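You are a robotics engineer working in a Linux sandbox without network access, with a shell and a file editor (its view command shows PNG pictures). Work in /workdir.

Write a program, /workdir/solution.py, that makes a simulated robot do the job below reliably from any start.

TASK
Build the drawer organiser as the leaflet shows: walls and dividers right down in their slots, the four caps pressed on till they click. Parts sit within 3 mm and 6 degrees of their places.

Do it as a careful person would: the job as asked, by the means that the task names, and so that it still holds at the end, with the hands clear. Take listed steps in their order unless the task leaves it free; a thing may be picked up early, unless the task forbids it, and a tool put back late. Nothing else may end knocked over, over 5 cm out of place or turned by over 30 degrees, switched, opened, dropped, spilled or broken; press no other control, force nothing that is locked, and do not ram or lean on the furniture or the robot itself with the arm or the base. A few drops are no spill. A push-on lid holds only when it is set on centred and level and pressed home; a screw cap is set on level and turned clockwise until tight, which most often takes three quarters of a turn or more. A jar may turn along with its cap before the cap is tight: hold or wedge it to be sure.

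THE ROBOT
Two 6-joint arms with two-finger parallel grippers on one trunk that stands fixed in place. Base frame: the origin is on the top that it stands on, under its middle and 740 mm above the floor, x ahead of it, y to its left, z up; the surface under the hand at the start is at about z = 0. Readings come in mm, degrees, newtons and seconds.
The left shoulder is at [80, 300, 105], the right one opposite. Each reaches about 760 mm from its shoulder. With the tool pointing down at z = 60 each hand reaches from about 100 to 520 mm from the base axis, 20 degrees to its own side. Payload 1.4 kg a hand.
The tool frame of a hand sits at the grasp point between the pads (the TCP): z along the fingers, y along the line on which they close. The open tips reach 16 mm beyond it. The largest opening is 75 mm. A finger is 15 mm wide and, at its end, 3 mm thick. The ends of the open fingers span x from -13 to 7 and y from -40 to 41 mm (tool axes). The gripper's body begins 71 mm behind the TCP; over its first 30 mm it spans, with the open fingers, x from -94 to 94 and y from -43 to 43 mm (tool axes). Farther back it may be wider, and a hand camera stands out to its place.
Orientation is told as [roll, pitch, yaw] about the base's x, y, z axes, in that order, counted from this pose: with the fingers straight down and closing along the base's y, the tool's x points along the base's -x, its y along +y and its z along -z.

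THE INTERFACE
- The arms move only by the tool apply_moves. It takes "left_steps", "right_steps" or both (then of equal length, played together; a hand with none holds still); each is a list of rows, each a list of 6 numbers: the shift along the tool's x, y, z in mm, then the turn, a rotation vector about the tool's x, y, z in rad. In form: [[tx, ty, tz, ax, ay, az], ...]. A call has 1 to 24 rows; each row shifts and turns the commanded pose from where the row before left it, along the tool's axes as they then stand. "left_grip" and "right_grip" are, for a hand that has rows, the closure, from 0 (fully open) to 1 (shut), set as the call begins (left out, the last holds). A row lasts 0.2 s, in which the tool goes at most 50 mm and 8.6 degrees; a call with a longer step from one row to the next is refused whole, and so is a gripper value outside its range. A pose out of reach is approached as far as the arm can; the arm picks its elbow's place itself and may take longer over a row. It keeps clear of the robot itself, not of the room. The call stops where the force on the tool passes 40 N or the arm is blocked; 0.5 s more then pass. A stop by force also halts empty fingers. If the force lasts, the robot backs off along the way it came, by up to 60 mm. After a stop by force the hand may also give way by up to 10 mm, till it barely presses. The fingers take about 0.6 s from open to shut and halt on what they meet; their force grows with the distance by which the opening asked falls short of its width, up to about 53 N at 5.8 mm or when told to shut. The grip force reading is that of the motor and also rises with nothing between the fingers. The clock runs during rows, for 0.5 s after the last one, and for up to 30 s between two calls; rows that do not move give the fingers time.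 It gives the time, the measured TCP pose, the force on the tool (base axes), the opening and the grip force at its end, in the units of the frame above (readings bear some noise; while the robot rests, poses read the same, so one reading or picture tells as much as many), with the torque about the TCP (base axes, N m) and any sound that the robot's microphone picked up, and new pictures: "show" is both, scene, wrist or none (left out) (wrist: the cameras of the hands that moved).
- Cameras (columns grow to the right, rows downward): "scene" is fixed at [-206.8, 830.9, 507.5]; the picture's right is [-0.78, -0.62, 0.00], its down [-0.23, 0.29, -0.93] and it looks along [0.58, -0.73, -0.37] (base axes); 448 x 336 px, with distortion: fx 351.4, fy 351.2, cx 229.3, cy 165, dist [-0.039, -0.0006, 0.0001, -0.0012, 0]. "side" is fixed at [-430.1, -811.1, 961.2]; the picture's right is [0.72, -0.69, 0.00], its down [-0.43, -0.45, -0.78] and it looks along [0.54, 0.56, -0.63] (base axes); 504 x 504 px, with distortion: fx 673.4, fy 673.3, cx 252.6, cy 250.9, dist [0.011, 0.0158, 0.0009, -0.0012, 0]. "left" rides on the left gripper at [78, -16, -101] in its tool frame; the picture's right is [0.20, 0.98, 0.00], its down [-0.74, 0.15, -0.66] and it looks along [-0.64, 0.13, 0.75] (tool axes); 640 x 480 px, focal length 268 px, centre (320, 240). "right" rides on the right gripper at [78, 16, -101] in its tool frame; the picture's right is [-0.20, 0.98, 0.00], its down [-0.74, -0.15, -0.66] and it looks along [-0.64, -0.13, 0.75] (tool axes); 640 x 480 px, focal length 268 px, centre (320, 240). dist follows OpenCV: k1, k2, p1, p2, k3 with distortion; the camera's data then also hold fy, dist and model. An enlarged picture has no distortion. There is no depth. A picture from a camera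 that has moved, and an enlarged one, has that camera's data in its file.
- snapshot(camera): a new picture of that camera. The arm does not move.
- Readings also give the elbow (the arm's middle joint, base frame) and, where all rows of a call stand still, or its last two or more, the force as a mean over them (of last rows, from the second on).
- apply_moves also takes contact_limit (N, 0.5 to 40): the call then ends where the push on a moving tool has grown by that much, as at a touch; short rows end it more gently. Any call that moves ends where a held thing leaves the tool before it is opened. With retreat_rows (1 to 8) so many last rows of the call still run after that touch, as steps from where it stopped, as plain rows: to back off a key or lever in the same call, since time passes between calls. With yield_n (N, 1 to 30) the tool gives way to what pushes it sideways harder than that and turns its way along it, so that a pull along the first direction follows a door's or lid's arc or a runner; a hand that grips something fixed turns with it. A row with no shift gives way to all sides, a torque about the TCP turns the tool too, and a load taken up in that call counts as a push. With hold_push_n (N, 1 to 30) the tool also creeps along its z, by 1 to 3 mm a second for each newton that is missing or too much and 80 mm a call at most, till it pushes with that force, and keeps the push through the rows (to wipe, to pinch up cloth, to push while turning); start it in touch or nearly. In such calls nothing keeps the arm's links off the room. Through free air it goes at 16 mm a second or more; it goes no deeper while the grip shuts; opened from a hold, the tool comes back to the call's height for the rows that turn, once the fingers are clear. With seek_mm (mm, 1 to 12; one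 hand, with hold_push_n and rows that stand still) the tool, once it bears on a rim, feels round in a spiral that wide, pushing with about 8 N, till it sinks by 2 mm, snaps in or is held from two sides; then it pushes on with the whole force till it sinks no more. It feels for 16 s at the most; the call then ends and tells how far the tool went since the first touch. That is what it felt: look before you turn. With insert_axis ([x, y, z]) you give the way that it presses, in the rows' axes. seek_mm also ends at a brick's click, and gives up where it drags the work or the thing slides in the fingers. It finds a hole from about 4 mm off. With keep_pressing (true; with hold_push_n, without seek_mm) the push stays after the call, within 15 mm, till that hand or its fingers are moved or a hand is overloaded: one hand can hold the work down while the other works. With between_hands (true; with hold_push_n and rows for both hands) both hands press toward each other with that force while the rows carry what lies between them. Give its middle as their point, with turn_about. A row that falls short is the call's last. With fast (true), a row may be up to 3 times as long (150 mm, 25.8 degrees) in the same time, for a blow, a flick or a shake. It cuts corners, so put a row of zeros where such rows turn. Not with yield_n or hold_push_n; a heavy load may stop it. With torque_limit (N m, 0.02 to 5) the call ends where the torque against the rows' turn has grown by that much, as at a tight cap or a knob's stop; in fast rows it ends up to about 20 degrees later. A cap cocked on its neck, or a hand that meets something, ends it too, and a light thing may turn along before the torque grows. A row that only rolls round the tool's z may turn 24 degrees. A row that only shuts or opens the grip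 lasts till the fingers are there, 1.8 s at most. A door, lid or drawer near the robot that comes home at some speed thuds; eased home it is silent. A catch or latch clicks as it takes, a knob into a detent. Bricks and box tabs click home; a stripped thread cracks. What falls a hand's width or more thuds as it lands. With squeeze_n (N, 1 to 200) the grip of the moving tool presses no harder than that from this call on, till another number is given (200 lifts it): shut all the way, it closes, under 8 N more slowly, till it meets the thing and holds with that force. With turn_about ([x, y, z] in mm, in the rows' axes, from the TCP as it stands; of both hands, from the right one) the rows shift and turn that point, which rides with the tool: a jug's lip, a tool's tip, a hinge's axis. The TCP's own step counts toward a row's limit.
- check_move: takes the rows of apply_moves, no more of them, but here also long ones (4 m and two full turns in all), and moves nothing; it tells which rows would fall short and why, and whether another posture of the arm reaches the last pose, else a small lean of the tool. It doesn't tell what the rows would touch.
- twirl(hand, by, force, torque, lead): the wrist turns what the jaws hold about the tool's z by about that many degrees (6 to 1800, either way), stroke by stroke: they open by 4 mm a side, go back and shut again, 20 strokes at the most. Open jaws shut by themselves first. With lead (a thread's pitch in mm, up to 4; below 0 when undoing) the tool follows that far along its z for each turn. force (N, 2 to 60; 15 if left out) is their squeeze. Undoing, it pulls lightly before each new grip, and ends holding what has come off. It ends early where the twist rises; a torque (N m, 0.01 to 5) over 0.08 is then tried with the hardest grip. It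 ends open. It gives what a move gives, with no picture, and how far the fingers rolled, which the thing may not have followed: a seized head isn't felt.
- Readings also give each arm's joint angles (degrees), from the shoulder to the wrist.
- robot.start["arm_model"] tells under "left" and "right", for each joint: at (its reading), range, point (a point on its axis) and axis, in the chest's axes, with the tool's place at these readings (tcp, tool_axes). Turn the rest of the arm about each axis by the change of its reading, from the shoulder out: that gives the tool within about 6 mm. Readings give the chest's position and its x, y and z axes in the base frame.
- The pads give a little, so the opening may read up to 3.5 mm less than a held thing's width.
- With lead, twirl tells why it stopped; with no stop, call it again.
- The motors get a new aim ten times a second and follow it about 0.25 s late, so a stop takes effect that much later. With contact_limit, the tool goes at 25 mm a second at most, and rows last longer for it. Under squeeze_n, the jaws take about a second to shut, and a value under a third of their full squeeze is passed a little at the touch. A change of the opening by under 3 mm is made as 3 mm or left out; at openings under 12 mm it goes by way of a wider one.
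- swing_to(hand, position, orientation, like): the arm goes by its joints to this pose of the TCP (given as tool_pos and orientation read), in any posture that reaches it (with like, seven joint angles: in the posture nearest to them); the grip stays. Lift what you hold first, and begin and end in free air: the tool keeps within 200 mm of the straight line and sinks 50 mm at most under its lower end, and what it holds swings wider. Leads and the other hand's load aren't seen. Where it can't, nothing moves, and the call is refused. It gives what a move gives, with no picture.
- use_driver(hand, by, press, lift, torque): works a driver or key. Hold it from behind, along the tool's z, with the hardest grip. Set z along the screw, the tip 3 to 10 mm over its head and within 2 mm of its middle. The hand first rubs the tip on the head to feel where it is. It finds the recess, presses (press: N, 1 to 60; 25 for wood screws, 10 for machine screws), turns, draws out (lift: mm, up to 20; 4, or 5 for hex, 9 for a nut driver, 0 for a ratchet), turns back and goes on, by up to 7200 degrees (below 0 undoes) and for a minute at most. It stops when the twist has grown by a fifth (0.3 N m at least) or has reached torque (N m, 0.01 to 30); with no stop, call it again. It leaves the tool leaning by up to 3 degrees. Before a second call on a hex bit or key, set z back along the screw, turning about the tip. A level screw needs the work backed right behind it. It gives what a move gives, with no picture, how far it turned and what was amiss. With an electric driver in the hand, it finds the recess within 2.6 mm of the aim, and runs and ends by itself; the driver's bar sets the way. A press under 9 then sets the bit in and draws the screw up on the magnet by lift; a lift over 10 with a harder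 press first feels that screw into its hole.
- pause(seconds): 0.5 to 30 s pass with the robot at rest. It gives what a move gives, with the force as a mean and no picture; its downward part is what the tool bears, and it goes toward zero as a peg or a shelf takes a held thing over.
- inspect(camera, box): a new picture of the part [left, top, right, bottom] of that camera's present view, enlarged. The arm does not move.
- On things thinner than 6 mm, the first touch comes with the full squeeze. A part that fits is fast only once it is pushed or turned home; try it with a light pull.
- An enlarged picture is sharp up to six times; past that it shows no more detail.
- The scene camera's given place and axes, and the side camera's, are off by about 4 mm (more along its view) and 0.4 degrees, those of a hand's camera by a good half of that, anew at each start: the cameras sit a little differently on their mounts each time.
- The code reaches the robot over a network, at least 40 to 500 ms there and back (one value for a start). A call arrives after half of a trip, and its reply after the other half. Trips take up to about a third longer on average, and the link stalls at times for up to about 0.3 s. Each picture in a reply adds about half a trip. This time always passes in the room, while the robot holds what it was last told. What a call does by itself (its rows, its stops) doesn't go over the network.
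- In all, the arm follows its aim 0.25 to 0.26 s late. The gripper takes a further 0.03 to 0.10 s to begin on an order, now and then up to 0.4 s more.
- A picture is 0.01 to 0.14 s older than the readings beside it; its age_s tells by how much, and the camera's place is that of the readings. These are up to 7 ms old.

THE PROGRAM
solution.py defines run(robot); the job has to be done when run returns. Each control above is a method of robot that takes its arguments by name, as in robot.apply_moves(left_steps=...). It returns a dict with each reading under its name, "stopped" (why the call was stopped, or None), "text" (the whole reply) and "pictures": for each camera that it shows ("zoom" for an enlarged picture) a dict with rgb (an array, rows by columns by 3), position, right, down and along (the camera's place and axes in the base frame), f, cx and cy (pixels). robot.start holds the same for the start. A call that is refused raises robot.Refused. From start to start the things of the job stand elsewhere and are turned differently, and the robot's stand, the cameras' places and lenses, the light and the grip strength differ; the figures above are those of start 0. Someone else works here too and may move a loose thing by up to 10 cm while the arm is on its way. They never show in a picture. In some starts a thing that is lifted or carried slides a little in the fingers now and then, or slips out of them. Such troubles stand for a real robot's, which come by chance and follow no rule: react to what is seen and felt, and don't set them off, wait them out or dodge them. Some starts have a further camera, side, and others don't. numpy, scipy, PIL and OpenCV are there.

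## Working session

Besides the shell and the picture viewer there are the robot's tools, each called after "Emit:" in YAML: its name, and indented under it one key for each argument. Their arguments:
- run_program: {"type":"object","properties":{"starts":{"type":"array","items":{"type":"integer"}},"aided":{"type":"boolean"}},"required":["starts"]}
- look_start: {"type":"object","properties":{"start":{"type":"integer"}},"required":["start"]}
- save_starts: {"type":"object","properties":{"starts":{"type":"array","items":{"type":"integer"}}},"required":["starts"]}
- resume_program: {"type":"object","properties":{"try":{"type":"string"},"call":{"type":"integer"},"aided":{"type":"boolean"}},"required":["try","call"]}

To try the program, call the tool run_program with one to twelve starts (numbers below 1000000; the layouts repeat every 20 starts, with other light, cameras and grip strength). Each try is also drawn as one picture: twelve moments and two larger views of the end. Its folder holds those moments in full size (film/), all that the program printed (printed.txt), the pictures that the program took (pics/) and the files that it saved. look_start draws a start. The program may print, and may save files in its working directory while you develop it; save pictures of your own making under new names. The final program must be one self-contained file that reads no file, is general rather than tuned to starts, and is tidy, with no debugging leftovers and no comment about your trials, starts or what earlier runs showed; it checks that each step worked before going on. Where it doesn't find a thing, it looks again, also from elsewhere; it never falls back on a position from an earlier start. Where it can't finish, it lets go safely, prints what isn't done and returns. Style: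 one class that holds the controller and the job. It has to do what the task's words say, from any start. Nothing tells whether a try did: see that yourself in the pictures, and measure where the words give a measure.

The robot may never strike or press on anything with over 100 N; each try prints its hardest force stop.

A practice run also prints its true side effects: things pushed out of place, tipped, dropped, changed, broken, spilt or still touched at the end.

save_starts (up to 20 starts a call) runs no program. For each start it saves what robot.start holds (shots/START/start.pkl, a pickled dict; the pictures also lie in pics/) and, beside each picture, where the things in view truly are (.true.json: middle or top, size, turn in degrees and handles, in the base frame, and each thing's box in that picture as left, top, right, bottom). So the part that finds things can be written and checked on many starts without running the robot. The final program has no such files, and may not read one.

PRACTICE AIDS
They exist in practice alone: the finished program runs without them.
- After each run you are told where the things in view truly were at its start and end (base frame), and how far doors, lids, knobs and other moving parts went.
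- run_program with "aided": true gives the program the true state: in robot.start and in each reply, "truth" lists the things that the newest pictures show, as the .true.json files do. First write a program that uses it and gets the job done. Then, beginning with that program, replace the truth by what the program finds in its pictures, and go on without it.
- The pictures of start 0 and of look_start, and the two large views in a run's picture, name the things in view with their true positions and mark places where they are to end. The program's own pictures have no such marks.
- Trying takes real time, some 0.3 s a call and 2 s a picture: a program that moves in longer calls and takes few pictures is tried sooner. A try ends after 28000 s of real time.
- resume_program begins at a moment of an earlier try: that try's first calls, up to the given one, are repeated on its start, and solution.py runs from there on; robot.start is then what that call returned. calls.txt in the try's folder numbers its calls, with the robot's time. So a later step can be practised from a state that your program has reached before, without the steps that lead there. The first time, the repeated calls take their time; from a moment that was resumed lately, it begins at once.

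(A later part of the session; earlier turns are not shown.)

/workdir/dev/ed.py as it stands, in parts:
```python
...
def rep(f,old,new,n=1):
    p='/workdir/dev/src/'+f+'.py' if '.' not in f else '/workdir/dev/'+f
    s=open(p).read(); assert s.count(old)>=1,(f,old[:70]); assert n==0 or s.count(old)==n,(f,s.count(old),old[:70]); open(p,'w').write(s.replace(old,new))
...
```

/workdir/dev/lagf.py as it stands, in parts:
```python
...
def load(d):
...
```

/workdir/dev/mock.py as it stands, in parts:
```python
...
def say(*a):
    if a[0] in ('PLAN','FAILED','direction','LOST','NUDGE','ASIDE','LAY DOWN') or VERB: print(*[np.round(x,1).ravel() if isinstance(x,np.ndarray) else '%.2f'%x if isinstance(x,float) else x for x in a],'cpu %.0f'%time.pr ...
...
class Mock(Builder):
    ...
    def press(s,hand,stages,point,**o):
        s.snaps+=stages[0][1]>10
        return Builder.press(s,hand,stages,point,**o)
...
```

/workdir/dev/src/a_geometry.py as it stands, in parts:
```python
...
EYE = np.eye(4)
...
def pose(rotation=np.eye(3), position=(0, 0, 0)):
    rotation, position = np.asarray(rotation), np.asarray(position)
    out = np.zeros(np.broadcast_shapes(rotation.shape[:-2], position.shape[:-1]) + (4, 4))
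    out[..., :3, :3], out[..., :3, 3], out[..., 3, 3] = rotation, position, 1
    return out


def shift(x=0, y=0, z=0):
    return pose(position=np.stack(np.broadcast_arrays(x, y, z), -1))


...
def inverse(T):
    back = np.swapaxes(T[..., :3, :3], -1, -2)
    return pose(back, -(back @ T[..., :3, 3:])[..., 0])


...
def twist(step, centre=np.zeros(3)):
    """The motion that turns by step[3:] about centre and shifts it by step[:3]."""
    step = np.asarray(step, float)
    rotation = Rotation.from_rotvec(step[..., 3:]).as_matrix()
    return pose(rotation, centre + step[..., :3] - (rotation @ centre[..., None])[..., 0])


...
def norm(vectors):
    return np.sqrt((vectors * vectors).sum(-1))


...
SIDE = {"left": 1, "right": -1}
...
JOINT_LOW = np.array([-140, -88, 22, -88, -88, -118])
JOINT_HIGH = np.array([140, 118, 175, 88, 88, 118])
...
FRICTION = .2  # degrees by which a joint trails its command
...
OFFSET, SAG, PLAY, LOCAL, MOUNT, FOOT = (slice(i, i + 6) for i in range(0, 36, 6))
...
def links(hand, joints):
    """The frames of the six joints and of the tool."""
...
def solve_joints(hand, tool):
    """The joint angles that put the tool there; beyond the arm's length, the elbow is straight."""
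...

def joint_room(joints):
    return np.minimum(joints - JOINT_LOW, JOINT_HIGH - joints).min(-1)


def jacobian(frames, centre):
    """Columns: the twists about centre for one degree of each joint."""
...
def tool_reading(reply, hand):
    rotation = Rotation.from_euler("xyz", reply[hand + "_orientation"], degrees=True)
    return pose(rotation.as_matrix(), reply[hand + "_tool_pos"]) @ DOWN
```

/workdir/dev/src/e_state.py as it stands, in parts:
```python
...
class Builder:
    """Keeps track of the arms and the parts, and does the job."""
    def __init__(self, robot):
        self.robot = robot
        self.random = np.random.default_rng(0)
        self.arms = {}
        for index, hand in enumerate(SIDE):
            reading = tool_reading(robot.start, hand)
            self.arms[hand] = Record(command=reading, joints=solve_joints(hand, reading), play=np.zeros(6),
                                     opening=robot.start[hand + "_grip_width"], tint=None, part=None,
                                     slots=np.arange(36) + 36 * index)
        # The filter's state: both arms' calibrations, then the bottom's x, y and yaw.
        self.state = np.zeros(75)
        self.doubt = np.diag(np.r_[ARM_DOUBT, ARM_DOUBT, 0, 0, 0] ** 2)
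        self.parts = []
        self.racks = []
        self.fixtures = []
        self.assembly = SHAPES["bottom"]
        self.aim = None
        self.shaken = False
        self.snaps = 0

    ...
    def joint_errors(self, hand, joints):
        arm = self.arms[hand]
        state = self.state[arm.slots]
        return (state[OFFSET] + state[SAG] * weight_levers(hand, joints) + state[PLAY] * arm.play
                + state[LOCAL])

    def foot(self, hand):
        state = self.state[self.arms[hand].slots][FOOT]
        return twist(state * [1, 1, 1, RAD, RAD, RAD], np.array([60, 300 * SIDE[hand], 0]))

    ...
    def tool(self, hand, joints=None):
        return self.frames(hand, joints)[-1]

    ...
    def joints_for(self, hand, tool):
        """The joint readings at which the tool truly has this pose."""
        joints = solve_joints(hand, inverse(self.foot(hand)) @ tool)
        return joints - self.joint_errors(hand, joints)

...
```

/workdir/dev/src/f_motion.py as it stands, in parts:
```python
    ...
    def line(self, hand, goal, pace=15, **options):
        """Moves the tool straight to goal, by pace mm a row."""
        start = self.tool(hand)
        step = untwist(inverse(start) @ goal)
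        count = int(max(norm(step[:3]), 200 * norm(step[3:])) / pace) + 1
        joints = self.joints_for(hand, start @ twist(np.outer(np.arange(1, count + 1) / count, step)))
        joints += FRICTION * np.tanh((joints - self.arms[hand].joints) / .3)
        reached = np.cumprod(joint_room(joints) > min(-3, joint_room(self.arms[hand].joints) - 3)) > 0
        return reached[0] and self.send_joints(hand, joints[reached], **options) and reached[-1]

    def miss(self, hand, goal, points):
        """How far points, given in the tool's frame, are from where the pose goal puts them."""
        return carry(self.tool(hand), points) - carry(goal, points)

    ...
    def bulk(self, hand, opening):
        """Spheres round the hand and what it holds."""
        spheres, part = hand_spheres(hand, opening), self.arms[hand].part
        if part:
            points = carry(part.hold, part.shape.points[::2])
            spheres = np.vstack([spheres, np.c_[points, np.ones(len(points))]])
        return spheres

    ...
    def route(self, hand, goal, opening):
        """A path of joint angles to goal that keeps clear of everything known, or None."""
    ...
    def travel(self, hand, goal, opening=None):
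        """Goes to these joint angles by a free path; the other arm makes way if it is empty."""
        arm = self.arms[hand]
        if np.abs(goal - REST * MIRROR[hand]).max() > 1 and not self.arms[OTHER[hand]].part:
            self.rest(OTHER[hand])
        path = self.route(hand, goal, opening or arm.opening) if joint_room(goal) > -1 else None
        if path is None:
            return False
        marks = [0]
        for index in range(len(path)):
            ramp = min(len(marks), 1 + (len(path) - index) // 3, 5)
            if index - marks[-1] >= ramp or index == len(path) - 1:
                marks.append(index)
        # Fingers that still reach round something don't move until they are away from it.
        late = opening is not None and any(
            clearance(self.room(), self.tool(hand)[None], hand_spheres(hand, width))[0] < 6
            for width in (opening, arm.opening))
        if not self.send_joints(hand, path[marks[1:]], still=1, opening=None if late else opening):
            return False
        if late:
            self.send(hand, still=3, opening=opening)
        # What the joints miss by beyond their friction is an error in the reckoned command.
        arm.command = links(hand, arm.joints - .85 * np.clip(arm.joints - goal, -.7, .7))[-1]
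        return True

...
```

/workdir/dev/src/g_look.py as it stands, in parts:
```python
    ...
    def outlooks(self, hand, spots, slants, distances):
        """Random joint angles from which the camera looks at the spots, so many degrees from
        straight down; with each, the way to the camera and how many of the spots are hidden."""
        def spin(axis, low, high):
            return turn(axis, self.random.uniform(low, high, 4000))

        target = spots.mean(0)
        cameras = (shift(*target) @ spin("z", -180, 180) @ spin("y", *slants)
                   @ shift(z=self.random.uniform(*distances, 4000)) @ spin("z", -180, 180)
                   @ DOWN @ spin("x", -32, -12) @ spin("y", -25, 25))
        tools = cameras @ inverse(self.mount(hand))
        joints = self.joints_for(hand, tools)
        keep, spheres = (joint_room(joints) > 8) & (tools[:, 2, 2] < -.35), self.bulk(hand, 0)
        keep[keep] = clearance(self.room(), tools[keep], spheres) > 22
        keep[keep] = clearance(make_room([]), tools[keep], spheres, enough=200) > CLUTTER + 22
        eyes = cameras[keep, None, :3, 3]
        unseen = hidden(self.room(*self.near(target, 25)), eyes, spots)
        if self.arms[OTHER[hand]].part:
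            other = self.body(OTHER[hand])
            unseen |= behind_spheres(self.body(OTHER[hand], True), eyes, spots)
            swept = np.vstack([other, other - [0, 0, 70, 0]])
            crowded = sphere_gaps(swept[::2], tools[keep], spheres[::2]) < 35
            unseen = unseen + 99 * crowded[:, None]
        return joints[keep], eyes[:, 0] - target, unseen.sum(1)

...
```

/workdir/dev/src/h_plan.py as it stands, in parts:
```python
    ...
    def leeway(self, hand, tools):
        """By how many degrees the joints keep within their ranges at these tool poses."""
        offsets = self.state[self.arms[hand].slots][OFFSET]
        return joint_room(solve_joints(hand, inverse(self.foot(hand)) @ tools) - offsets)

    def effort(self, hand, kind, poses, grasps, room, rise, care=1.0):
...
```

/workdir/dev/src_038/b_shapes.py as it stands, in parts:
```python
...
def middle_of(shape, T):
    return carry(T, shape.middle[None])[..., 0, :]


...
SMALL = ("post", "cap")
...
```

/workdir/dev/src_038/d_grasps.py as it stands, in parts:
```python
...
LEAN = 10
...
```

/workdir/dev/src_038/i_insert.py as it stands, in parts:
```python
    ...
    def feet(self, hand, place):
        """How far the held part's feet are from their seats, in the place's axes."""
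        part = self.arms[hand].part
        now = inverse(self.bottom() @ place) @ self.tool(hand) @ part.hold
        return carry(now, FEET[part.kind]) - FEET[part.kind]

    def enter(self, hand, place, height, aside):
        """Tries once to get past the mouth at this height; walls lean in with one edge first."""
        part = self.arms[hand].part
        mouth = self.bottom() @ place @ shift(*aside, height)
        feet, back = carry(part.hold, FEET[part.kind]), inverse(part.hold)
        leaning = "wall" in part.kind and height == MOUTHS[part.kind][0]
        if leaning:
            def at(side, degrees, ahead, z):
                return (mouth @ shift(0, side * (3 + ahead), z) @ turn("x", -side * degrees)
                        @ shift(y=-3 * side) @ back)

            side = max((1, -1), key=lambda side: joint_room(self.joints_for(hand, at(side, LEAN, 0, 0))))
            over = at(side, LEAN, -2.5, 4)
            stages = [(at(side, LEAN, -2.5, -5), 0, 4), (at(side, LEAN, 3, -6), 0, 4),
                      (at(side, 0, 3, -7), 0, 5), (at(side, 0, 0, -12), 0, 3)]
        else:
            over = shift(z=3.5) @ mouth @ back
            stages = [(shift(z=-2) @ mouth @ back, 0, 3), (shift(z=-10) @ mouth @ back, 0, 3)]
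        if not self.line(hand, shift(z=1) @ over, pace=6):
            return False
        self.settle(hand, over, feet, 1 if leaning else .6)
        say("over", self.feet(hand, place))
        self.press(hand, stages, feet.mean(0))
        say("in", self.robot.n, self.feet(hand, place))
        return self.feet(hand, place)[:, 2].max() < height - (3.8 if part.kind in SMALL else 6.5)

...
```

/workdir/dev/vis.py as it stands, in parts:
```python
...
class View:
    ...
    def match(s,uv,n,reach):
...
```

```bash
cd /workdir/dev; export OMP_NUM_THREADS=1 OPENBLAS_NUM_THREADS=1; cat > /tmp/q.py <<'E'
exec(open('dbg.py').read())
class U(pickle.Unpickler):
    def find_class(s,m,n):
        try: return super().find_class(m,n)
        except Exception: return globals()[n]
def B(d,ck='end'):
  st,_=U(open('/workdir/runs/'+d+'/ck_%s.pkl'%ck,'rb')).load()
  b=Builder.__new__(Builder); b.__dict__.update(st); return b
print(B('041_start220','postpost').state[-3:], B('041_start224','postpost').state[-3:])
b0,b4=B('041_start220'),B('041_start224')
data=[(b0,'left',(-30,0,80,86,0,0)),(b0,'left',(-30,-10,60,87,0,0)),(b0,'left',(-30,29.7,50.3,82,0,0)),(b0,'left',(-30,48,42,78.4,0,0)),(b0,'left',(-30,53,30,73.7,0,0)),(b0,'left',(-30,51.5,29.5,73.8,16,0)),
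(b0,'left',(-70,53.8,29.2,80.6,15,-107)),(b0,'left',(-70,49.1,37.6,82.3,15,-107)),(b0,'left',(-70,48,43.5,83.2,15,-107)),
(b0,'right',(30,0,80,86.8,0,0)),(b0,'right',(30,30,49.5,84.6,0,0)),(b0,'right',(30,48,42,82.5,0,0)),(b0,'right',(30,53,30.5,80,0,0)),(b0,'right',(30,57.5,22.5,76,-16,0)),
(b4,'right',(30,30,50,85.6,0,0)),(b4,'right',(30,48,42,84,0,0)),(b4,'right',(30,53,30.5,81.4,0,0)),(b4,'right',(30,56.5,23,78.5,-16,0)),(b4,'right',(27.5,53.4,24.75,79.2,-16.8,-80.7))]
for b,h,J in data:
    J=np.array(J,float); R=links(h,J)[-1]; e=b.state[b.arms[h].slots][OFFSET]; T=links(h,J+e)[-1]
    out=[]
    for C in (pose(T[:3,:3],R[:3,3]),pose(R[:3,:3],2*R[:3,3]-T[:3,3]),R@inverse(T)@R, pose(R[:3,:3],1.5*R[:3,3]-.5*T[:3,3])):
        out.append(solve_joints(h,C)[2:4])
    print(h[0],J[1:],*out)
E
python3 /tmp/q.py; grep -n "^1[0-9] " ../runs/042_start0/log.txt | cut -c1-220; head -c 1500 ../runs/042_start0/calls.txt
```

```text
[288.83 -66.1  359.09] [ 360.16 -161.68  537.92]
l [ 0. 80. 86.  0.  0.] [74.44 91.86] [74.21 86.4 ] [79.7  80.67] [77.21 86.12]
l [-10.  60.  87.   0.   0.] [49.88 95.68] [49.61 90.24] [59.67 81.67] [55.17 88.42]
l [29.7 50.3 82.   0.   0. ] [33.13 94.69] [32.7  89.33] [49.81 76.77] [42.89 84.94]
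l [48.  42.  78.4  0.   0. ] [13.76 97.07] [13.76 91.5 ] [41.34 73.26] [30.23 83.74]
l [53.  30.  73.7  0.   0. ] [13.76 86.69] [13.76 81.12] [28.92 68.77] [13.76 81.55]
l [51.5 29.5 73.8 16.   0. ] [13.76 86.66] [13.76 81.08] [28.51 68.78] [13.76 81.46]
l [  53.8   29.2   80.6   15.  -107. ] [13.76 93.83] [13.76 88.24] [28.17 75.61] [13.76 88.37]
l [  49.1   37.6   82.3   15.  -107. ] [13.76 99.61] [13.76 94.02] [36.89 77.15] [22.91 89.57]
l [  48.    43.5   83.2   15.  -107. ] [ 13.76 103.38] [13.76 97.79] [42.9  77.99] [33.84 87.83]
r [ 0.  80.  86.8  0.   0. ] [75.8  91.25] [76.01 87.05] [80.21 82.64] [78.05 86.89]
r [30.  49.5 84.6  0.   0. ] [37.27 93.8 ] [37.56 89.58] [49.74 80.42] [44.13 86.77]
r [48.  42.  82.5  0.   0. ] [18.55 97.63] [19.54 93.05] [42.24 78.32] [34.14 86.04]
r [53.  30.5 80.   0.   0. ] [13.76 91.97] [13.76 87.89] [30.75 75.81] [13.76 88.22]
r [ 57.5  22.5  76.  -16.    0. ] [13.76 84.32] [13.76 80.24] [22.94 71.66] [13.76 80.35]
r [30.  50.  85.6  0.   0. ] [41.53 92.14] [41.75 88.7 ] [50.16 82.22] [46.16 87.  ]
r [48. 42. 84.  0.  0.] [28.54 93.23] [28.81 89.76] [42.15 80.63] [36.41 86.36]
r [53.  30.5 81.4  0.   0. ] [13.76 92.51] [13.76 89.18] [30.64 78.03] [13.76 89.57]
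r [ 56.5  23.   78.5 -16.    0. ] [13.76 86.08] [13.76 82.74] [23.08 75.18] [13.76 82.98]
r [ 53.4   24.75  79.2  -16.8  -80.7 ] [13.76 87.99] [13.76 84.65] [24.84 75.88] [13.76 84.73]
10:10 apply_moves left rows 11 pos [455.8, 71.1, 202.5] F [-6.1, 3.9, -3.6] M [-0.02, -0.06, 0.0] w 75.0 J [29.9, 29.5, 0.0, 50.9, 71.2, 89.8, -0.1] left joints allow a turn about the tool's z of: [120.0, -120.0]
11:11 apply_moves left rows 2 pos [426.7, 86.5, 191.9] F [5.1, -2.0, 2.8] M [-0.03, 0.01, -0.07] w 75.0 J [30.2, 29.9, 0.0, 50.7, 79.4, 90.1, 0.0] left joints allow a turn about the tool's z of: [120.0, -120.0]
12:12 apply_moves left rows 2 pos [416.2, 93.0, 190.2] F [-1.9, 0.9, -2.7] M [-0.07, -0.16, 0.05] w 75.0 J [30.2, 29.5, 0.0, 51.5, 81.7, 90.0, 0.0] left joints allow a turn about the tool's z of: [120.0, -120.0]
13:13 apply_moves left rows 1 pos [418.5, 92.3, 193.7] F [-6.2, 2.4, -5.5] M [-0.18, -0.38, 0.03] w 75.0 J [30.0, 29.7, 0.0, 50.3, 82.0, 89.8, 0.0] left joints allow a turn about the tool's z of: [120.0, -120.0]
14:14 apply_moves left rows 5 pos [485.9, 52.9, 96.9] F [-3.9, 2.4, -2.2] M [0.0, 0.01, -0.02] w 75.0 J [30.1, 47.9, 0.0, 42.7, 71.8, 90.0, 0.0] left joints allow a turn about the tool's z of: [120.0, -120.0]
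15:15 apply_moves left rows 2 pos [465.9, 63.6, 97.7] F [3.0, -1.3, 0.1] M [-0.07, -0.13, -0.01] w 75.0 J [30.2, 48.2, 0.0, 41.5, 78.0, 90.1, 0.0] left joints allow a turn about the tool's z of: [120.0, -120.0]
16:16 apply_moves left rows 2 pos [464.8, 65.6, 97.4] F [-4.3, 2.9, -3.8] M [-0.24, -0.35, -0.02] w 75.0 J [30.1, 48.1, 0.0, 41.8, 78.2, 90.1, 0.1] left joints allow a turn about the tool's z of: [120.0, -120.0]
17:17 apply_moves left rows 1 pos [460.3, 68.1, 95.1] F [-7.3, 4.2, -6.1] M [-0.32, -0.52, -0.04] w 75.0 J [30.1, 47.8, 0.0, 42.9, 78.6, 90.1, 0.0] left joints allow a turn about the tool's z of: [120.0, -120.0]
18:18 apply_moves left rows 4 pos [521.7, 32.6, 121.7] F [-6.3, 4.0, -3.5] M [-0.03, -0.02, 0.03] w 75.0 J [30.1, 53.3, 0.0, 28.8, 71.5, 90.2, 0.1] left joints allow a turn about the tool's z of: [120.0, -120.0]
19:19 apply_moves left rows 2 pos [512.2, 38.5, 118.3] F [-7.2, 3.7, -4.3] M [-0.25, -0.39, -0.05] w 75.0 J [30.1, 52.6, 0.0, 30.1, 73.4, 90.2, 0.0] left joints allow a turn about the tool's z of: [120.0, -120.0]
1 1.9 s apply_moves
2 4.2 s apply_moves
3 5.8 s apply_moves
4 7.0 s apply_moves
5 8.0 s apply_moves
6 10.8 s apply_moves
7 12.1 s apply_moves
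8 13.3 s apply_moves
9 14.3 s apply_moves
10 17.4 s apply_moves
11 18.7 s apply_moves
12 19.8 s apply_moves
13 21.0 s apply_moves
14 22.7 s apply_moves
15 23.9 s apply_moves
16 25.1 s apply_moves
17 26.1 s apply_moves
18 27.7 s apply_moves
19 29.1 s apply_moves
20 30.1 s apply_moves
21 31.1 s apply_moves
22 32.6 s apply_moves
23 33.8 s apply_moves
24 35.0 s apply_moves
25 36.1 s apply_moves
26 37.9 s apply_moves
27 39.7 s apply_moves
28 41.4 s apply_moves
29 42.4 s apply_moves
30 44.9 s apply_moves
31 46.4 s apply_moves
32 47.6 s apply_moves
33 48.5 s apply_moves
34 51.9 s apply_moves
35 57.1 s apply_moves
36 59.0 s apply_moves
37 61.5 s apply_moves
38 62.8 s apply_moves
39 64.0 s apply_moves
40 64.9 s apply_moves
41 67.0 s apply_moves
42 68.7 s apply_moves
43 69.6 s apply_moves
44 70.7 s apply_moves
45 73.6 s apply_moves
46 74.8 s apply_moves
47 75.8 s apply_moves
48 76.8 s apply_moves
49 78.5 s apply_moves
50 79.7 s apply_moves
51 80.7 s apply_moves
52 81.7 s apply_moves
53 83.4 s apply_moves
54 84.6 s apply_moves
55 85.5 s apply_moves
56 86.5 s apply_moves
57 88.3 s apply_moves
58 89.4 s apply_moves
59 90.4 s apply_moves
60 91.4 s apply_moves
61 93.1 s apply_moves
62 94.4 s apply_moves
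63 95.6 s apply_moves
64 96.6 s apply_moves
65 99.1 s apply_moves
66 100.3 s apply_moves
67 101.2 s apply_moves
68 102.2 s apply_moves
69 105.8 s appl
```

```bash
cd /workdir/dev; export OMP_NUM_THREADS=1 OPENBLAS_NUM_THREADS=1; ls ../shots/4/pics | head; cat > /tmp/q.py <<'E'
exec(open('dbg.py').read())
import json
class U(pickle.Unpickler):
    def find_class(s,m,n):
        try: return super().find_class(m,n)
        except Exception: return globals()[n]
def B(d,ck='end'):
  st,_=U(open(d+'/ck_%s.pkl'%ck,'rb')).load()
  b=Builder.__new__(Builder); b.__dict__.update(st); return b
for d in sorted(glob.glob('/workdir/runs/03[78]_*')+glob.glob('/workdir/runs/041_*'),key=lambda d:int(d[-3:])%20):
    b=B(d,'postpost'); L=int(d[-3:])%20
    tr=json.load(open(sorted(glob.glob(f'/workdir/shots/{L}/pics/*scene.true.json'))[0]))
    tr=tr if isinstance(tr,list) else tr.get('things',tr)
    P=np.array([t['middle'] for t in tr if 'wall' in t['name'] or 'divider' in t['name']])
    E=np.array([middle_of(p.shape,p.pose) for p in b.parts if p.kind not in SMALL])
    c=P.mean(0)-E.mean(0) if len(P)==len(E) else np.full(3,np.nan)
    st=pickle.load(open(f'/workdir/shots/{L}/start.pkl','rb'))
    out=[]
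    for h in SIDE:
        J=solve_joints(h,tool_reading(st,h)); R=links(h,J)[-1]; T=links(h,J+b.joint_errors(h,J))[-1]
        out+=[h[0],'%.1f'%b.state[b.arms[h].slots][3],'c',(c+b.state[b.arms[h].slots][FOOT][:3]).round(0),'-err',(R-T)[:3,3].round(0)]
    print(d[-3:],*out)
E
python3 /tmp/q.py
```

```text
000_left.json
000_left.png
000_left.true.json
000_right.json
000_right.png
000_right.true.json
000_scene.json
000_scene.png
000_scene.true.json
000_side.jsonTraceback (most recent call last):
  File "/tmp/q.py", line 14, in <module>
    P=np.array([t['middle'] for t in tr if 'wall' in t['name'] or 'divider' in t['name']])
                ~^^^^^^^^^^
KeyError: 'middle'
```

```bash
cd /workdir/dev; export OMP_NUM_THREADS=1 OPENBLAS_NUM_THREADS=1; head -c 500 ../shots/4/pics/000_scene.true.json; echo; python3 - <<'E'
import json
t=json.load(open('/workdir/shots/4/pics/000_scene.true.json')); t=t if isinstance(t,list) else t.get('things',t)
for x in t: print({k:v for k,v in x.items() if k!='box'})
E
```

```text
{"time_s": 0.0, "things": [{"name": "organiser bottom", "centre": [371.0, -158.0, 6.0], "size": [270.0, 200.0, 12.0], "yaw": -1.0, "tilt": 0, "foot_top_z": [0.0, 12.0], "box": [208, 193, 326, 264]}, {"name": "corner post", "centre": [355.0, 248.0, 41.0], "size": [24.0, 24.0, 64.0], "yaw": -90.0, "tilt": 0, "foot_top_z": [10.0, 73.0], "box": [357, 162, 370, 182]}, {"name": "corner post", "centre": [355.0, 186.0, 41.0], "size": [24.0, 24.0, 64.0], "yaw": -90.0, "tilt": 0, "foot_top_z": [10.0, 73.0
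{'name': 'organiser bottom', 'centre': [371.0, -158.0, 6.0], 'size': [270.0, 200.0, 12.0], 'yaw': -1.0, 'tilt': 0, 'foot_top_z': [0.0, 12.0]}
{'name': 'corner post', 'centre': [355.0, 248.0, 41.0], 'size': [24.0, 24.0, 64.0], 'yaw': -90.0, 'tilt': 0, 'foot_top_z': [10.0, 73.0]}
{'name': 'corner post', 'centre': [355.0, 186.0, 41.0], 'size': [24.0, 24.0, 64.0], 'yaw': -90.0, 'tilt': 0, 'foot_top_z': [10.0, 73.0]}
{'name': 'corner post', 'centre': [393.0, 7.0, 18.0], 'size': [24.0, 24.0, 64.0], 'yaw': 29.0, 'tilt': 100, 'foot_top_z': [0.0, 37.0]}
{'name': 'corner post', 'centre': [319.0, 56.0, 37.0], 'size': [24.0, 24.0, 64.0], 'yaw': 90.0, 'tilt': 38, 'foot_top_z': [5.0, 70.0]}
{'name': 'long organiser wall', 'centre': [198.0, 155.0, 37.0], 'size': [233.0, 6.0, 55.0], 'yaw': -90.0, 'tilt': 0, 'foot_top_z': [9.0, 64.0]}
{'name': 'short organiser wall', 'centre': [239.0, -365.0, 37.0], 'size': [163.0, 6.0, 55.0], 'yaw': 5.0, 'tilt': 0, 'foot_top_z': [9.0, 64.0]}
{'name': 'long organiser wall', 'centre': [244.0, 155.0, 37.0], 'size': [233.0, 6.0, 55.0], 'yaw': -90.0, 'tilt': 0, 'foot_top_z': [9.0, 64.0]}
{'name': 'short organiser wall', 'centre': [243.0, -412.0, 37.0], 'size': [163.0, 6.0, 55.0], 'yaw': 5.0, 'tilt': 0, 'foot_top_z': [9.0, 64.0]}
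{'name': 'long divider', 'centre': [288.0, 155.0, 37.0], 'size': [252.0, 6.0, 55.0], 'yaw': -90.0, 'tilt': 5, 'foot_top_z': [9.0, 64.0]}
{'name': 'cross divider', 'centre': [247.0, -460.0, 37.0], 'size': [182.0, 6.0, 55.0], 'yaw': 5.0, 'tilt': 0, 'foot_top_z': [9.0, 64.0]}
{'name': 'cross divider', 'centre': [250.0, -508.0, 37.0], 'size': [182.0, 6.0, 55.0], 'yaw': 5.0, 'tilt': 0, 'foot_top_z': [9.0, 64.0]}
{'name': 'cross divider', 'centre': [254.0, -556.0, 37.0], 'size': [182.0, 6.0, 55.0], 'yaw': 5.0, 'tilt': 0, 'foot_top_z': [9.0, 64.0]}
{'name': 'post cap', 'centre': [451.0, 240.0, 18.0], 'size': [24.0, 24.0, 17.0], 'yaw': 85.0, 'tilt': 0, 'foot_top_z': [9.0, 26.0]}
{'name': 'post cap', 'centre': [420.0, 186.0, 19.0], 'size': [24.0, 24.0, 17.0], 'yaw': -90.0, 'tilt': 0, 'foot_top_z': [10.0, 27.0]}
{'name': 'post cap', 'centre': [383.0, 136.0, 18.0], 'size': [24.0, 24.0, 17.0], 'yaw': 122.0, 'tilt': 4, 'foot_top_z': [8.0, 27.0]}
```

```bash
cd /workdir/dev; export OMP_NUM_THREADS=1 OPENBLAS_NUM_THREADS=1; sed -i "s/t\['middle'\]/t['centre']/" /tmp/q.py; python3 /tmp/q.py
```

```text
180 l 5.9 c [20. -4. -4.] -err [25. -6. -4.] r 4.2 c [18. -5. -3.] -err [17. -5. -3.]
160 l 5.8 c [21. -3. -4.] -err [24. -5. -3.] r 4.1 c [17. -4. -2.] -err [17. -5. -3.]
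220 l 5.6 c [23. -3. -3.] -err [24. -4. -4.] r 4.0 c [18. -2. -4.] -err [17. -3. -1.]
161 l 1.0 c [ 3.  0. -3.] -err [ 5. -1.  1.] r -0.8 c [ 1. -7.  2.] -err [-1. -8.  3.]
181 l 1.1 c [ 3.  1. -3.] -err [5. 0. 2.] r -0.7 c [ 1. -7.  2.] -err [-1. -8.  3.]
221 l 1.2 c [ 3.  1. -3.] -err [5. 0. 0.] r -0.8 c [ 1. -7.  3.] -err [-2. -8.  4.]
182 l 0.4 c [ 1.  4. -3.] -err [1. 3. 2.] r 0.2 c [ 1. -1.  1.] -err [-0. -1.  3.]
222 l 0.3 c [ 2.  5. -3.] -err [0. 4. 1.] r 0.0 c [ 1. -1. -1.] -err [ 0. -1.  5.]
183 l 0.9 c [ 4. -2. -2.] -err [ 3. -3. -2.] r 0.7 c [ 5.  1. -1.] -err [3. 2. 3.]
163 l 0.6 c [ 4. -2. -1.] -err [ 3. -2.  1.] r 0.7 c [ 4.  1. -1.] -err [3. 3. 4.]
223 l 0.7 c [ 4. -0. -2.] -err [ 3. -3. -0.] r 0.9 c [ 4.  2. -2.] -err [3. 2. 1.]
184 l 0.3 c [10.  1. -0.] -err [2. 2. 1.] r 3.2 c [12.  4. -4.] -err [14.  7. -2.]
224 l 0.4 c [10.  1.  1.] -err [2. 2. 2.] r 3.4 c [13.  4. -5.] -err [13.  6. -2.]
185 l 0.2 c [-1. -4. -0.] -err [ 1. -5.  0.] r -1.0 c [-2. -3. -0.] -err [-5. -4.  4.]
225 l 0.2 c [-2. -5. -0.] -err [ 1. -6.  2.] r -1.1 c [-2. -3. -0.] -err [-5. -4.  3.]
186 l -1.9 c [-4.  1.  2.] -err [-7. -1.  6.] r -0.7 c [-2.  2. -1.] -err [-3.  2.  4.]
226 l -2.0 c [-3.  1.  3.] -err [-7.  0.  5.] r -0.5 c [-2.  2. -2.] -err [-3.  2.  3.]
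187 l 1.2 c [ 9.  3. -3.] -err [5. 4. 4.] r 3.2 c [11.  3. -4.] -err [12.  6. -1.]
227 l 1.1 c [ 8.  4. -2.] -err [5. 3. 4.] r 3.1 c [10.  3. -2.] -err [12.  5. -1.]
168 l -0.9 c [-0.  1. -1.] -err [-0.  2.  6.] r -0.9 c [-3. -0. -3.] -err [-5. -0.  4.]
228 l -0.9 c [-0.  3.  1.] -err [-1.  2.  6.] r -1.1 c [-4.  1. -1.] -err [-5.  0.  2.]
169 l 3.2 c [ 6. -4. -2.] -err [14. -5. -2.] r -1.2 c [ 1. -3.  0.] -err [-4. -4.  5.]
229 l 3.4 c [ 5. -3. -2.] -err [13. -6. -3.] r -1.0 c [ 1. -3. -0.] -err [-4. -5.  6.]
170 l -1.4 c [1. 3. 1.] -err [-5.  3.  7.] r 1.6 c [ 4. -0. -2.] -err [ 6.  1. -3.]
171 l 3.0 c [ 9. -6. -4.] -err [14. -8.  1.] r 0.4 c [ 7. -8. -2.] -err [  2. -10.   4.]
172 l 3.1 c [14. -2. -1.] -err [14. -3.  2.] r 2.2 c [11.  1. -2.] -err [10.  0.  0.]
195 l -4.4 c [-13.   1.   2.] -err [-17.   2.   5.] r -3.5 c [-11.   1.   2.] -err [-11.   1.   7.]
176 l -3.6 c [-8.  2. -0.] -err [-14.   4.   6.] r -1.2 c [-5.  2. -1.] -err [-4.  4.  3.]
197 l 0.6 c [ 6.  4. -2.] -err [3. 3. 0.] r 1.9 c [ 7. -1. -1.] -err [8. 1. 1.]
179 l 0.7 c [ 1. -6. -2.] -err [ 6. -8.  0.] r -1.3 c [-1. -6.  1.] -err [-7. -8.  2.]
```

```bash
cd /workdir/dev; export OMP_NUM_THREADS=1 OPENBLAS_NUM_THREADS=1; cat > /tmp/q.py <<'E'
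exec(open('dbg.py').read())
class U(pickle.Unpickler):
    def find_class(s,m,n):
        try: return super().find_class(m,n)
        except Exception: return globals()[n]
def B(d,ck='end'):
  st,_=U(open('/workdir/runs/'+d+'/ck_%s.pkl'%ck,'rb')).load()
  b=Builder.__new__(Builder); b.__dict__.update(st); return b
b0,b4=B('041_start220'),B('041_start224')
data=[(b0,'left',(-30,0,80,86,0,0)),(b0,'left',(-30,-10,60,87,0,0)),(b0,'left',(-30,29.7,50.3,82,0,0)),(b0,'left',(-30,48,42,78.4,0,0)),(b0,'left',(-30,53,30,73.7,0,0)),(b0,'left',(-30,51.5,29.5,73.8,16,0)),
(b0,'left',(-70,53.8,29.2,80.6,15,-107)),(b0,'left',(-70,49.1,37.6,82.3,15,-107)),(b0,'left',(-70,48,43.5,83.2,15,-107)),
(b0,'right',(30,0,80,86.8,0,0)),(b0,'right',(30,30,49.5,84.6,0,0)),(b0,'right',(30,48,42,82.5,0,0)),(b0,'right',(30,53,30.5,80,0,0)),(b0,'right',(30,57.5,22.5,76,-16,0)),
(b4,'right',(30,30,50,85.6,0,0)),(b4,'right',(30,48,42,84,0,0)),(b4,'right',(30,53,30.5,81.4,0,0)),(b4,'right',(30,56.5,23,78.5,-16,0)),(b4,'right',(27.5,53.4,24.75,79.2,-16.8,-80.7)),(b4,'left',(-30,55.5,25.5,85.7,16,0))]
for b,h,J in data:
    J=np.array(J,float); R=links(h,J)[-1]; H=np.array([0,26,77,78,0,0.]); e=b.joint_errors(h,H); c=(links(h,H)[-1]-links(h,H+e)[-1])[:3,3]
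    e0=b.state[b.arms[h].slots][OFFSET]*[0,0,0,1,1,1]; c0=(links(h,H)[-1]-links(h,H+e0)[-1])[:3,3]
    print(h[0],J[1:],*[solve_joints(h,shift(*k*cc)@R)[2:4].round(1) for k,cc in ((1,c),(.75,c),(.5,c),(1,c0),(.7,c0))])
E
python3 /tmp/q.py
```

```text
l [ 0. 80. 86.  0.  0.] [76.  85.5] [77.1 85.6] [78.1 85.7] [77.4 84.8] [78.3 85.1]
l [-10.  60.  87.   0.   0.] [58.6 85.1] [59.  85.6] [59.4 86. ] [60.4 84.4] [60.3 85.1]
l [29.7 50.3 82.   0.   0. ] [38.2 86.3] [41.8 84.9] [44.9 83.8] [41.5 84.5] [44.5 83.6]
l [48.  42.  78.4  0.   0. ] [13.8 91.4] [24.5 86.3] [32.3 82.7] [20.  88.1] [30.2 83.3]
l [53.  30.  73.7  0.   0. ] [13.8 80.6] [13.8 80.9] [13.8 81.3] [13.8 80.4] [13.8 80.9]
l [51.5 29.5 73.8 16.   0. ] [13.8 80.1] [13.8 80.5] [13.8 81. ] [13.8 79.9] [13.8 80.5]
l [  53.8   29.2   80.6   15.  -107. ] [13.8 87.1] [13.8 87.4] [21.5 83.8] [20.8 83.3] [24.3 82. ]
l [  49.1   37.6   82.3   15.  -107. ] [28.  85.7] [31.  84.5] [33.5 83.6] [33.4 82.9] [34.8 82.6]
l [  48.    43.5   83.2   15.  -107. ] [36.2 85.4] [38.3 84.7] [40.2 84.1] [39.9 83.4] [41.2 83.3]
r [ 0.  80.  86.8  0.   0. ] [77.6 86.4] [78.3 86.5] [78.9 86.6] [78.7 85.8] [79.1 86.1]
r [30.  49.5 84.6  0.   0. ] [42.6 86.9] [44.5 86.3] [46.3 85.7] [44.7 85.8] [46.2 85.4]
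r [48.  42.  82.5  0.   0. ] [29.2 88.1] [33.3 86.3] [36.6 84.8] [32.4 86.4] [35.8 84.9]
r [53.  30.5 80.   0.   0. ] [13.8 87.7] [13.8 87.9] [16.4 86.8] [13.8 87.5] [13.8 87.8]
r [ 57.5  22.5  76.  -16.    0. ] [13.8 79.3] [13.8 79.6] [13.8 79.9] [13.8 79. ] [13.8 79.5]
r [30.  50.  85.6  0.   0. ] [42.5 88.2] [44.5 87.5] [46.5 86.8] [43.7 87.5] [45.8 86.8]
r [48. 42. 84.  0.  0.] [27.8 90.4] [32.4 88.2] [36.1 86.6] [29.7 89.2] [34.2 87.2]
r [53.  30.5 81.4  0.   0. ] [13.8 89.1] [13.8 89.3] [13.8 89.5] [13.8 88.9] [13.8 89.2]
r [ 56.5  23.   78.5 -16.    0. ] [13.8 82.3] [13.8 82.5] [13.8 82.7] [13.8 82. ] [13.8 82.4]
r [ 53.4   24.75  79.2  -16.8  -80.7 ] [13.8 83.8] [13.8 84.1] [13.8 84.3] [13.8 83.6] [13.8 84. ]
l [55.5 25.5 85.7 16.   0. ] [13.8 91.9] [19.4 89. ] [22.  87.6] [13.8 91.6] [19.3 88.8]
```

```bash
cd /workdir/runs; python3 - <<'E'
import glob,re,numpy as np,collections
D=collections.defaultdict(list)
for f in glob.glob('03[78]_*/say.txt')+glob.glob('041_*/say.txt'):
    kind=None; L=open(f).read().split('\n')
    for i,l in enumerate(L):
        m=re.match(r'PLAN \d+ (.*?) (held|loose)',l)
        if m: kind=m.group(1)
        if l.startswith('over '):
            v=np.array(l[l.index('[')+1:-1].split(),float).reshape(-1,3)
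            nx=[x for x in L[i+1:i+4] if x.startswith(('lower','over','witness','FAILED','LOST'))]
            ok=bool(nx) and nx[0].startswith('lower')
            D[kind,'hi' if v[:,2].mean()>40 or kind in('post','cap') else 'lo'].append((np.abs(v[:,0]).max(),np.abs(v[:,1]).max(),ok,f[9:12]))
for k,v in D.items():
    a=np.array([x[:3] for x in v],float); ok=a[:,2]>0
    print(k,len(a),ok.sum(),'ok max',a[ok,:2].max(0),'p95',np.percentile(a[ok,:2],95,axis=0).round(1),'failed worst',sorted([(max(x[:2]),x[3]) for x in v if not x[2]])[::-1][:60:6])
E
cat /workdir/dev/mock.py | head -70
```

```text
('post', 'hi') 166 124 ok max [1.9 2.2] p95 [1.1 1. ] failed worst [(np.float64(4.3), '160'), (np.float64(2.9), '160'), (np.float64(1.8), '225'), (np.float64(1.5), '183'), (np.float64(1.1), '168'), (np.float64(0.5), '226'), (np.float64(0.4), '160')]
('long wall', 'hi') 96 61 ok max [3.  4.6] p95 [1.7 3.3] failed worst [(np.float64(24.6), '220'), (np.float64(23.0), '220'), (np.float64(8.0), '220'), (np.float64(3.0), '226'), (np.float64(2.5), '170'), (np.float64(1.8), '224')]
('long wall', 'lo') 63 60 ok max [3.6 2.6] p95 [0.9 1.3] failed worst [(np.float64(0.4), '181')]
('short wall', 'hi') 92 60 ok max [2.  3.4] p95 [1.  3.3] failed worst [(np.float64(4.1), '228'), (np.float64(3.0), '169'), (np.float64(2.5), '172'), (np.float64(2.3), '180'), (np.float64(1.9), '182'), (np.float64(1.7), '172')]
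('short wall', 'lo') 65 60 ok max [1.7 0.7] p95 [0.9 0.6] failed worst [(np.float64(1.6), '160')]
('long divider', 'hi') 31 31 ok max [1.4 1.5] p95 [1.2 1.4] failed worst []
('long divider', 'lo') 37 31 ok max [1.7 1.5] p95 [1.2 0.6] failed worst [(np.float64(2.3), '186')]
('cross divider', 'hi') 89 89 ok max [1.3 2.6] p95 [0.9 1.5] failed worst []
('cross divider', 'lo') 114 84 ok max [2.2 2.4] p95 [1.8 1.1] failed worst [(np.float64(2.5), '197'), (np.float64(1.1), '186'), (np.float64(0.8), '197'), (np.float64(0.5), '186'), (np.float64(0.3), '197')]
('cap', 'hi') 159 115 ok max [2.7 1.7] p95 [1.3 1. ] failed worst [(np.float64(61.9), '179'), (np.float64(2.1), '181'), (np.float64(1.7), '163'), (np.float64(1.2), '181'), (np.float64(0.9), '163'), (np.float64(0.5), '197'), (np.float64(0.4), '170'), (np.float64(0.2), '183')]
# kinematic mock: runs the job logic from a checkpoint with perfect motion and no vision
from dbg import *
import sys, __main__
def say(*a):
    if a[0] in ('PLAN','FAILED','direction','LOST','NUDGE','ASIDE','LAY DOWN') or VERB: print(*[np.round(x,1).ravel() if isinstance(x,np.ndarray) else '%.2f'%x if isinstance(x,float) else x for x in a],'cpu %.0f'%time.process_time(),flush=True)
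import dbg
VERB=False
dbg.say=say; dbg.clock=lambda:''; dbg.failed=lambda b,d:d or say('FAILED'); dbg.shot=lambda *a:0; dbg.checkpoint=lambda *a:0; dbg.deg=lambda x:np.r_[x[:3],x[3:]/RAD]
class Mock(Builder):
    def send(s,hand,commands=(),still=0,opening=None,**o):
        arm=s.arms[hand]; s.robot.n+=1
        for c in commands: arm.command=c
        j=solve_joints(hand,arm.command)
        if not np.isfinite(j).all(): arm.command=links(hand,arm.joints)[-1]; return False
        s.note_joints(hand,j); s.reply={'stopped':None,'text':'snap',hand+'_force':[0,0,0]}
        if opening is not None: arm.opening=opening if opening>0 else getattr(s,'wanted',0)
        return True
    def grip(s,hand,part,grasp):
        w=widths(part.kind,grasp); s.wanted=w-.9
        try: return Builder.grip(s,hand,part,grasp)
        finally: s.wanted=0
    def view(s,*a): return None
    def sight(s,hand,part): part.pose=s.whereabouts(part); return True
    def check_hold(s,*a): return True
    def follow_bottom(s,*a): return True
    def examine(s,part,T,quick=False): return Record(pose=part.pose,sure=True)
    def view_assembly(s,p=None): return [1]
    def follow_racks(s,v): pass
    def check_seat(s,*a): return Record(quality=1,count=99,heights=np.zeros(2))
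    def press(s,hand,stages,point,**o):
        s.snaps+=stages[0][1]>10
        return Builder.press(s,hand,stages,point,**o)
def from_ck(path):
    d,n=pickle.load(open(path,'rb')); b=Mock.__new__(Mock); b.__dict__.update(d); b.robot=Record(n=n,Refused=KeyboardInterrupt); b.aim=None; b.shaken=False; b.snaps=0
    for p in b.parts: p.shape=SHAPES[p.kind]; p.__dict__.update({**vars(make_part(p.kind,p.pose)),**vars(p)})
    return b
if __name__=='__main__':
    b=from_ck(sys.argv[1]); b.get_bearings=b.survey=lambda:0
    if 'postpost' not in sys.argv[1]: b.choose_direction=b.draw_bottom=lambda:0
    b.run()
```

```bash
cd /workdir/dev; cp -r src src_041; n=$(grep -n "^over.*61\.9" ../runs/037_start179/say.txt | cut -d: -f1); sed -n "$((n-12)),$((n+8))p" ../runs/037_start179/say.txt | cut -c1-140
python3 - <<'E'
from ed import rep
rep('src/h_plan.py','''        """By how many degrees the joints keep within their ranges at these tool poses."""
        offsets = self.state[self.arms[hand].slots][OFFSET]
        return joint_room(solve_joints(hand, inverse(self.foot(hand)) @ tools) - offsets)
''','''        """By how many degrees the joints keep within their ranges at these tool poses, both as they
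        read and as they stand: an arm reaches out by as much as its offsets draw the tool in."""
        arm, tools = self.arms[hand], inverse(self.foot(hand)) @ tools
        offsets = self.state[arm.slots][OFFSET]
        read, true = links(hand, [arm.home, arm.home + offsets])[-1][:, :3, 3]
        joints = np.array([solve_joints(hand, T @ tools) for T in (EYE, shift(*read - true))]) - offsets
        return np.minimum(joints - JOINT_LOW, JOINT_HIGH - joints).min((0, -1))
''')
rep('src/a_geometry.py','''def joint_room(joints):
    return np.minimum(joints - JOINT_LOW, JOINT_HIGH - joints).min(-1)


''','')
rep('src/e_state.py','''            self.arms[hand] = Record(command=reading, joints=solve_joints(hand, reading), play=np.zeros(6),
''','''            joints = solve_joints(hand, reading)
            self.arms[hand] = Record(command=reading, home=joints, joints=joints, play=np.zeros(6),
''')
rep('src/f_motion.py','''        joints = self.joints_for(hand, start @ twist(np.outer(np.arange(1, count + 1) / count, step)))
        joints += FRICTION * np.tanh((joints - self.arms[hand].joints) / .3)
        reached = np.cumprod(joint_room(joints) > min(-3, joint_room(self.arms[hand].joints) - 3)) > 0
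''','''        tools = start @ twist(np.outer(np.arange(1, count + 1) / count, step))
        joints = self.joints_for(hand, tools)
        joints += FRICTION * np.tanh((joints - self.arms[hand].joints) / .3)
        reached = np.cumprod(self.leeway(hand, tools) > min(0, self.leeway(hand, start)) - 3) > 0
''')
rep('src/f_motion.py','''        path = self.route(hand, goal, opening or arm.opening) if joint_room(goal) > -1 else None
''','''        leeway = self.leeway(hand, self.tool(hand, goal))
        path = self.route(hand, goal, opening or arm.opening) if leeway > -1 else None
''')
rep('src/f_motion.py','''        # What the joints miss by beyond their friction is an error in the reckoned command.
        arm.command = links(hand, arm.joints - .85 * np.clip(arm.joints - goal, -.7, .7))[-1]
''','''        # Clear of their stops, what the joints miss by beyond friction is an error in the reckoned command.
        if leeway > 4:
            arm.command = links(hand, arm.joints - .85 * np.clip(arm.joints - goal, -.7, .7))[-1]
''')
rep('src/g_look.py','''        joints = self.joints_for(hand, tools)
        keep, spheres = (joint_room(joints) > 8) & (tools[:, 2, 2] < -.35), self.bulk(hand, 0)
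''','''        keep, spheres = (self.leeway(hand, tools) > 8) & (tools[:, 2, 2] < -.35), self.bulk(hand, 0)
''')
rep('src/g_look.py','''        return joints[keep], eyes[:, 0] - target, unseen.sum(1)''','''        return self.joints_for(hand, tools[keep]), eyes[:, 0] - target, unseen.sum(1)''')
rep('src/i_insert.py','''joint_room(self.joints_for(hand, at(side, LEAN, 0, 0))))''','''self.leeway(hand, at(side, LEAN, 0, 0)))''')
rep('src/i_insert.py','''        self.press(hand, stages, feet.mean(0))
''','''        if norm(self.miss(hand, over, feet)[:, :2]).max() > 6:
            return False
        self.press(hand, stages, feet.mean(0))
''')
rep('mock.py',"    return b\nif","    for a in b.arms.values(): a.home=getattr(a,'home',np.array([0,26,77,78,0,0.]))\n    return b\nif")
E
grep -n "joint_room" src/*.py *.py | grep -v "^final\|^ex\|^lim"; ./build.sh main.py
```

```text
[918] heard: snap
push right 18 [ 0.8  0.2 -2.6] [-1.9 -3.1 16.6]
examine cap [464.9 331.4  18.1] q 0.86 mg 123.49 col 0.87 tilt 2.25
PLAN 928 cap loose [465. 331.  18.] -> [123. -88.] left put 3.57 t38 cpu113 mb400
sight cap left q 0.60 40 [-1.7 -0.1 -0.9 -0.2  3.6 -1.8]
grip miss [-0.   0.1 -0.3]
width 23.10
PLAN 935 cap held [463. 331.  17.] -> [123. -88.] left put 1.35 t39 cpu114 mb400
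witness [1.6] [-208.8    0.3  164.5]
plate right 0.79 970 5 [-5.3  5.7  0.6]
plate left 0.82 231 5 [ 7.2 -7.8 -0.3]
hold 2 0.63 0.73 34 mv 0.44  [-0.9 -0.  -0.3 -0.1  1.8  0.2]
over [27.5 61.9 16.2]
in 950 [23.1 61.3  6.2]
over [32.3 60.2 13.7]
in 957 [24.4 58.7  5.6]
witness [0.4] [-280.8  -44.7   68.7]
plate left 0.59 389 1 [-2.1  2.5 -0.3]
hold 1 0.70 0.66 32 mv 3.73  [-0.  -0.  -0.  -0.   0.1  0. ]
over [-0.4  0.2 11. ]
in 967 [-0.2 -0.7  0.8]
2490 ../solution.py
```

```bash
cd /workdir/runs; awk '$1>=929 && $1<=966' 037_start179/lag.txt | cut -c1-110; grep -E "^(93[6-9]|94[0-6]) " 037_start179/log.txt | cut -c1-330
```

```text
930 left -0.96 31.81 74.08 73.9 -2.99 -85.94 -0.17 0.15 0.17 0.07 0.07 -0.02
932 left -1.31 35.8 73.12 74.67 -2.94 -87.87 -0.16 0.09 0.44 -0.03 -0.07 -0.14
933 left -1.18 36.21 76.63 71.04 -2.96 -87.72 -0.13 0.09 0.23 -0.18 -0.08 -0.05
934 left -1.24 36.13 76.75 70.8 -2.96 -87.65 -0.07 0.17 0.11 0.06 -0.09 -0.11
935 left -1.17 35.73 69.26 78.98 -2.97 -87.74 -0.07 -0.63 -0.05 0.18 0.01 0.08
937 left -21.08 -2.44 109.7 72.02 -1.15 105.0 -0.32 -0.0 0.16 0.03 0.0 0.31
939 right 74.8 3.72 100.43 39.13 -54.32 -94.16 5.15 0.67 -1.41 -9.86 12.66 -2.15
944 left -22.79 -2.48 111.9 82.91 4.7 97.23 -0.7 1.31 -0.43 -13.11 -4.28 10.63
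945 left -23.39 -2.2 111.94 82.33 4.36 98.04 -0.83 1.68 -0.9 -13.36 -4.53 10.42
946 left -23.43 -1.84 111.79 82.18 4.18 97.85 -0.89 1.31 -1.11 -13.25 -4.42 10.66
947 left -23.43 -1.84 111.79 82.18 4.18 97.85 -0.89 1.31 -1.12 -13.25 -4.42 10.61
948 left -23.43 -1.84 111.79 82.18 4.18 97.85 -0.89 1.31 -1.12 -13.25 -4.42 10.61
949 left -23.44 -1.84 111.79 82.19 4.16 97.95 -0.88 1.32 -1.13 -13.25 -4.4 10.5
950 left -23.1 -2.32 114.44 78.92 2.81 97.66 -0.5 1.59 -0.07 -12.49 -2.45 10.24
951 left -22.25 -2.27 112.69 82.14 5.21 97.11 -0.72 1.03 -1.56 -12.38 -4.84 10.47
952 left -22.52 -2.0 112.31 81.57 5.01 97.47 -1.23 1.38 -1.59 -12.6 -5.17 10.72
953 left -22.72 -2.0 112.4 81.54 5.0 97.99 -1.32 1.4 -1.68 -12.61 -5.23 10.24
954 left -22.82 -2.09 112.44 81.5 4.98 98.17 -1.22 1.49 -1.71 -12.57 -5.2 10.06
955 left -22.81 -2.07 112.42 81.5 4.98 98.16 -1.23 1.46 -1.69 -12.57 -5.21 10.07
956 left -22.8 -2.05 112.4 81.5 4.98 98.15 -1.23 1.44 -1.67 -12.56 -5.21 10.08
957 left -22.89 -2.5 114.62 78.37 2.92 98.04 -0.53 1.7 -0.18 -11.94 -2.55 9.61
958 left -22.13 -3.06 114.92 84.11 6.32 94.11 -0.76 0.56 -0.31 -5.74 -3.41 3.93
959 left -21.32 -3.23 112.41 90.18 11.38 91.7 -0.78 -0.34 -0.66 -2.54 -5.04 2.37
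961 right -33.91 -17.4 122.77 58.58 0.47 -10.29 -21.09 -7.6 -17.77 11.42 -0.47 10.29
962 left -23.2 -1.22 108.4 72.87 0.82 107.7 -0.07 -0.36 0.42 -0.24 -0.19 -0.07
965 left -23.05 -1.39 111.17 70.39 0.57 106.95 0.05 -0.72 0.74 -0.55 -0.01 -0.13
966 left -23.02 -1.79 111.93 69.77 0.76 106.92 0.2 -0.83 0.75 -0.53 -0.1 -0.07
936 apply_moves left rows 24 pos [333.3, 214.6, 144.1] F [1.9, -0.6, 0.0] M [0.02, 0.02, -0.03] w 23.1 J [12.6, 6.9, 0.0, 92.5, 75.3, 87.9, 24.3] left joints allow a turn about the tool's z of: [150.0, -90.0]
937 apply_moves left rows 20 pos [300.1, 158.3, 114.1] F [-0.7, 0.5, -0.5] M [0.02, 0.01, 0.03] w 23.1 J [21.1, -2.4, 0.0, 109.7, 72.1, 88.9, 105.0] left joints allow a turn about the tool's z of: [240.0, -10.0]
938 apply_moves right rows 24 pos [373.9, -29.5, 210.6] F [-1.2, -2.8, -2.2] M [0.0, 0.03, 0.07] w 0.0 J [47.9, -2.8, 0.0, 101.0, 38.8, 121.6, 73.3] right joints allow a turn about the tool's z of: [40.0, -200.0]
939 apply_moves right rows 11 pos [274.6, 72.3, 203.0] F [9.9, -14.8, -1.5] M [0.12, 0.04, 0.11] w 0.0 J [74.8, 3.7, 0.0, 100.4, 39.1, 144.3, 94.1] right joints allow a turn about the tool's z of: [20.0, -220.0]
940 snapshot  taken
941 snapshot  taken
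942 inspect  2.05 times; it has an f, cx and cy of its own
943 snapshot  taken
944 apply_moves left rows 11 pos [244.9, 189.9, 105.0] F [-10.6, 15.7, 0.6] M [-1.6, -0.75, -1.03] w 23.1 J [22.8, -2.5, 0.0, 111.9, 82.8, 94.7, 97.1] left joints allow a turn about the tool's z of: [230.0, -10.0]
945 apply_moves left rows 1 pos [246.0, 186.0, 103.5] F [-10.4, 14.9, 3.3] M [-1.57, -0.75, -0.98] w 23.1 J [23.4, -2.3, 0.0, 112.0, 82.3, 94.4, 98.0] left joints allow a turn about the tool's z of: [230.0, 0.0]
946 apply_moves left rows 1 pos [246.8, 184.9, 102.8] F [-10.1, 15.2, 0.7] M [-1.52, -0.7, -0.93] w 23.1 J [23.5, -1.8, 0.0, 111.7, 82.2, 94.2, 97.9] left joints allow a turn about the tool's z of: [240.0, 0.0]
```

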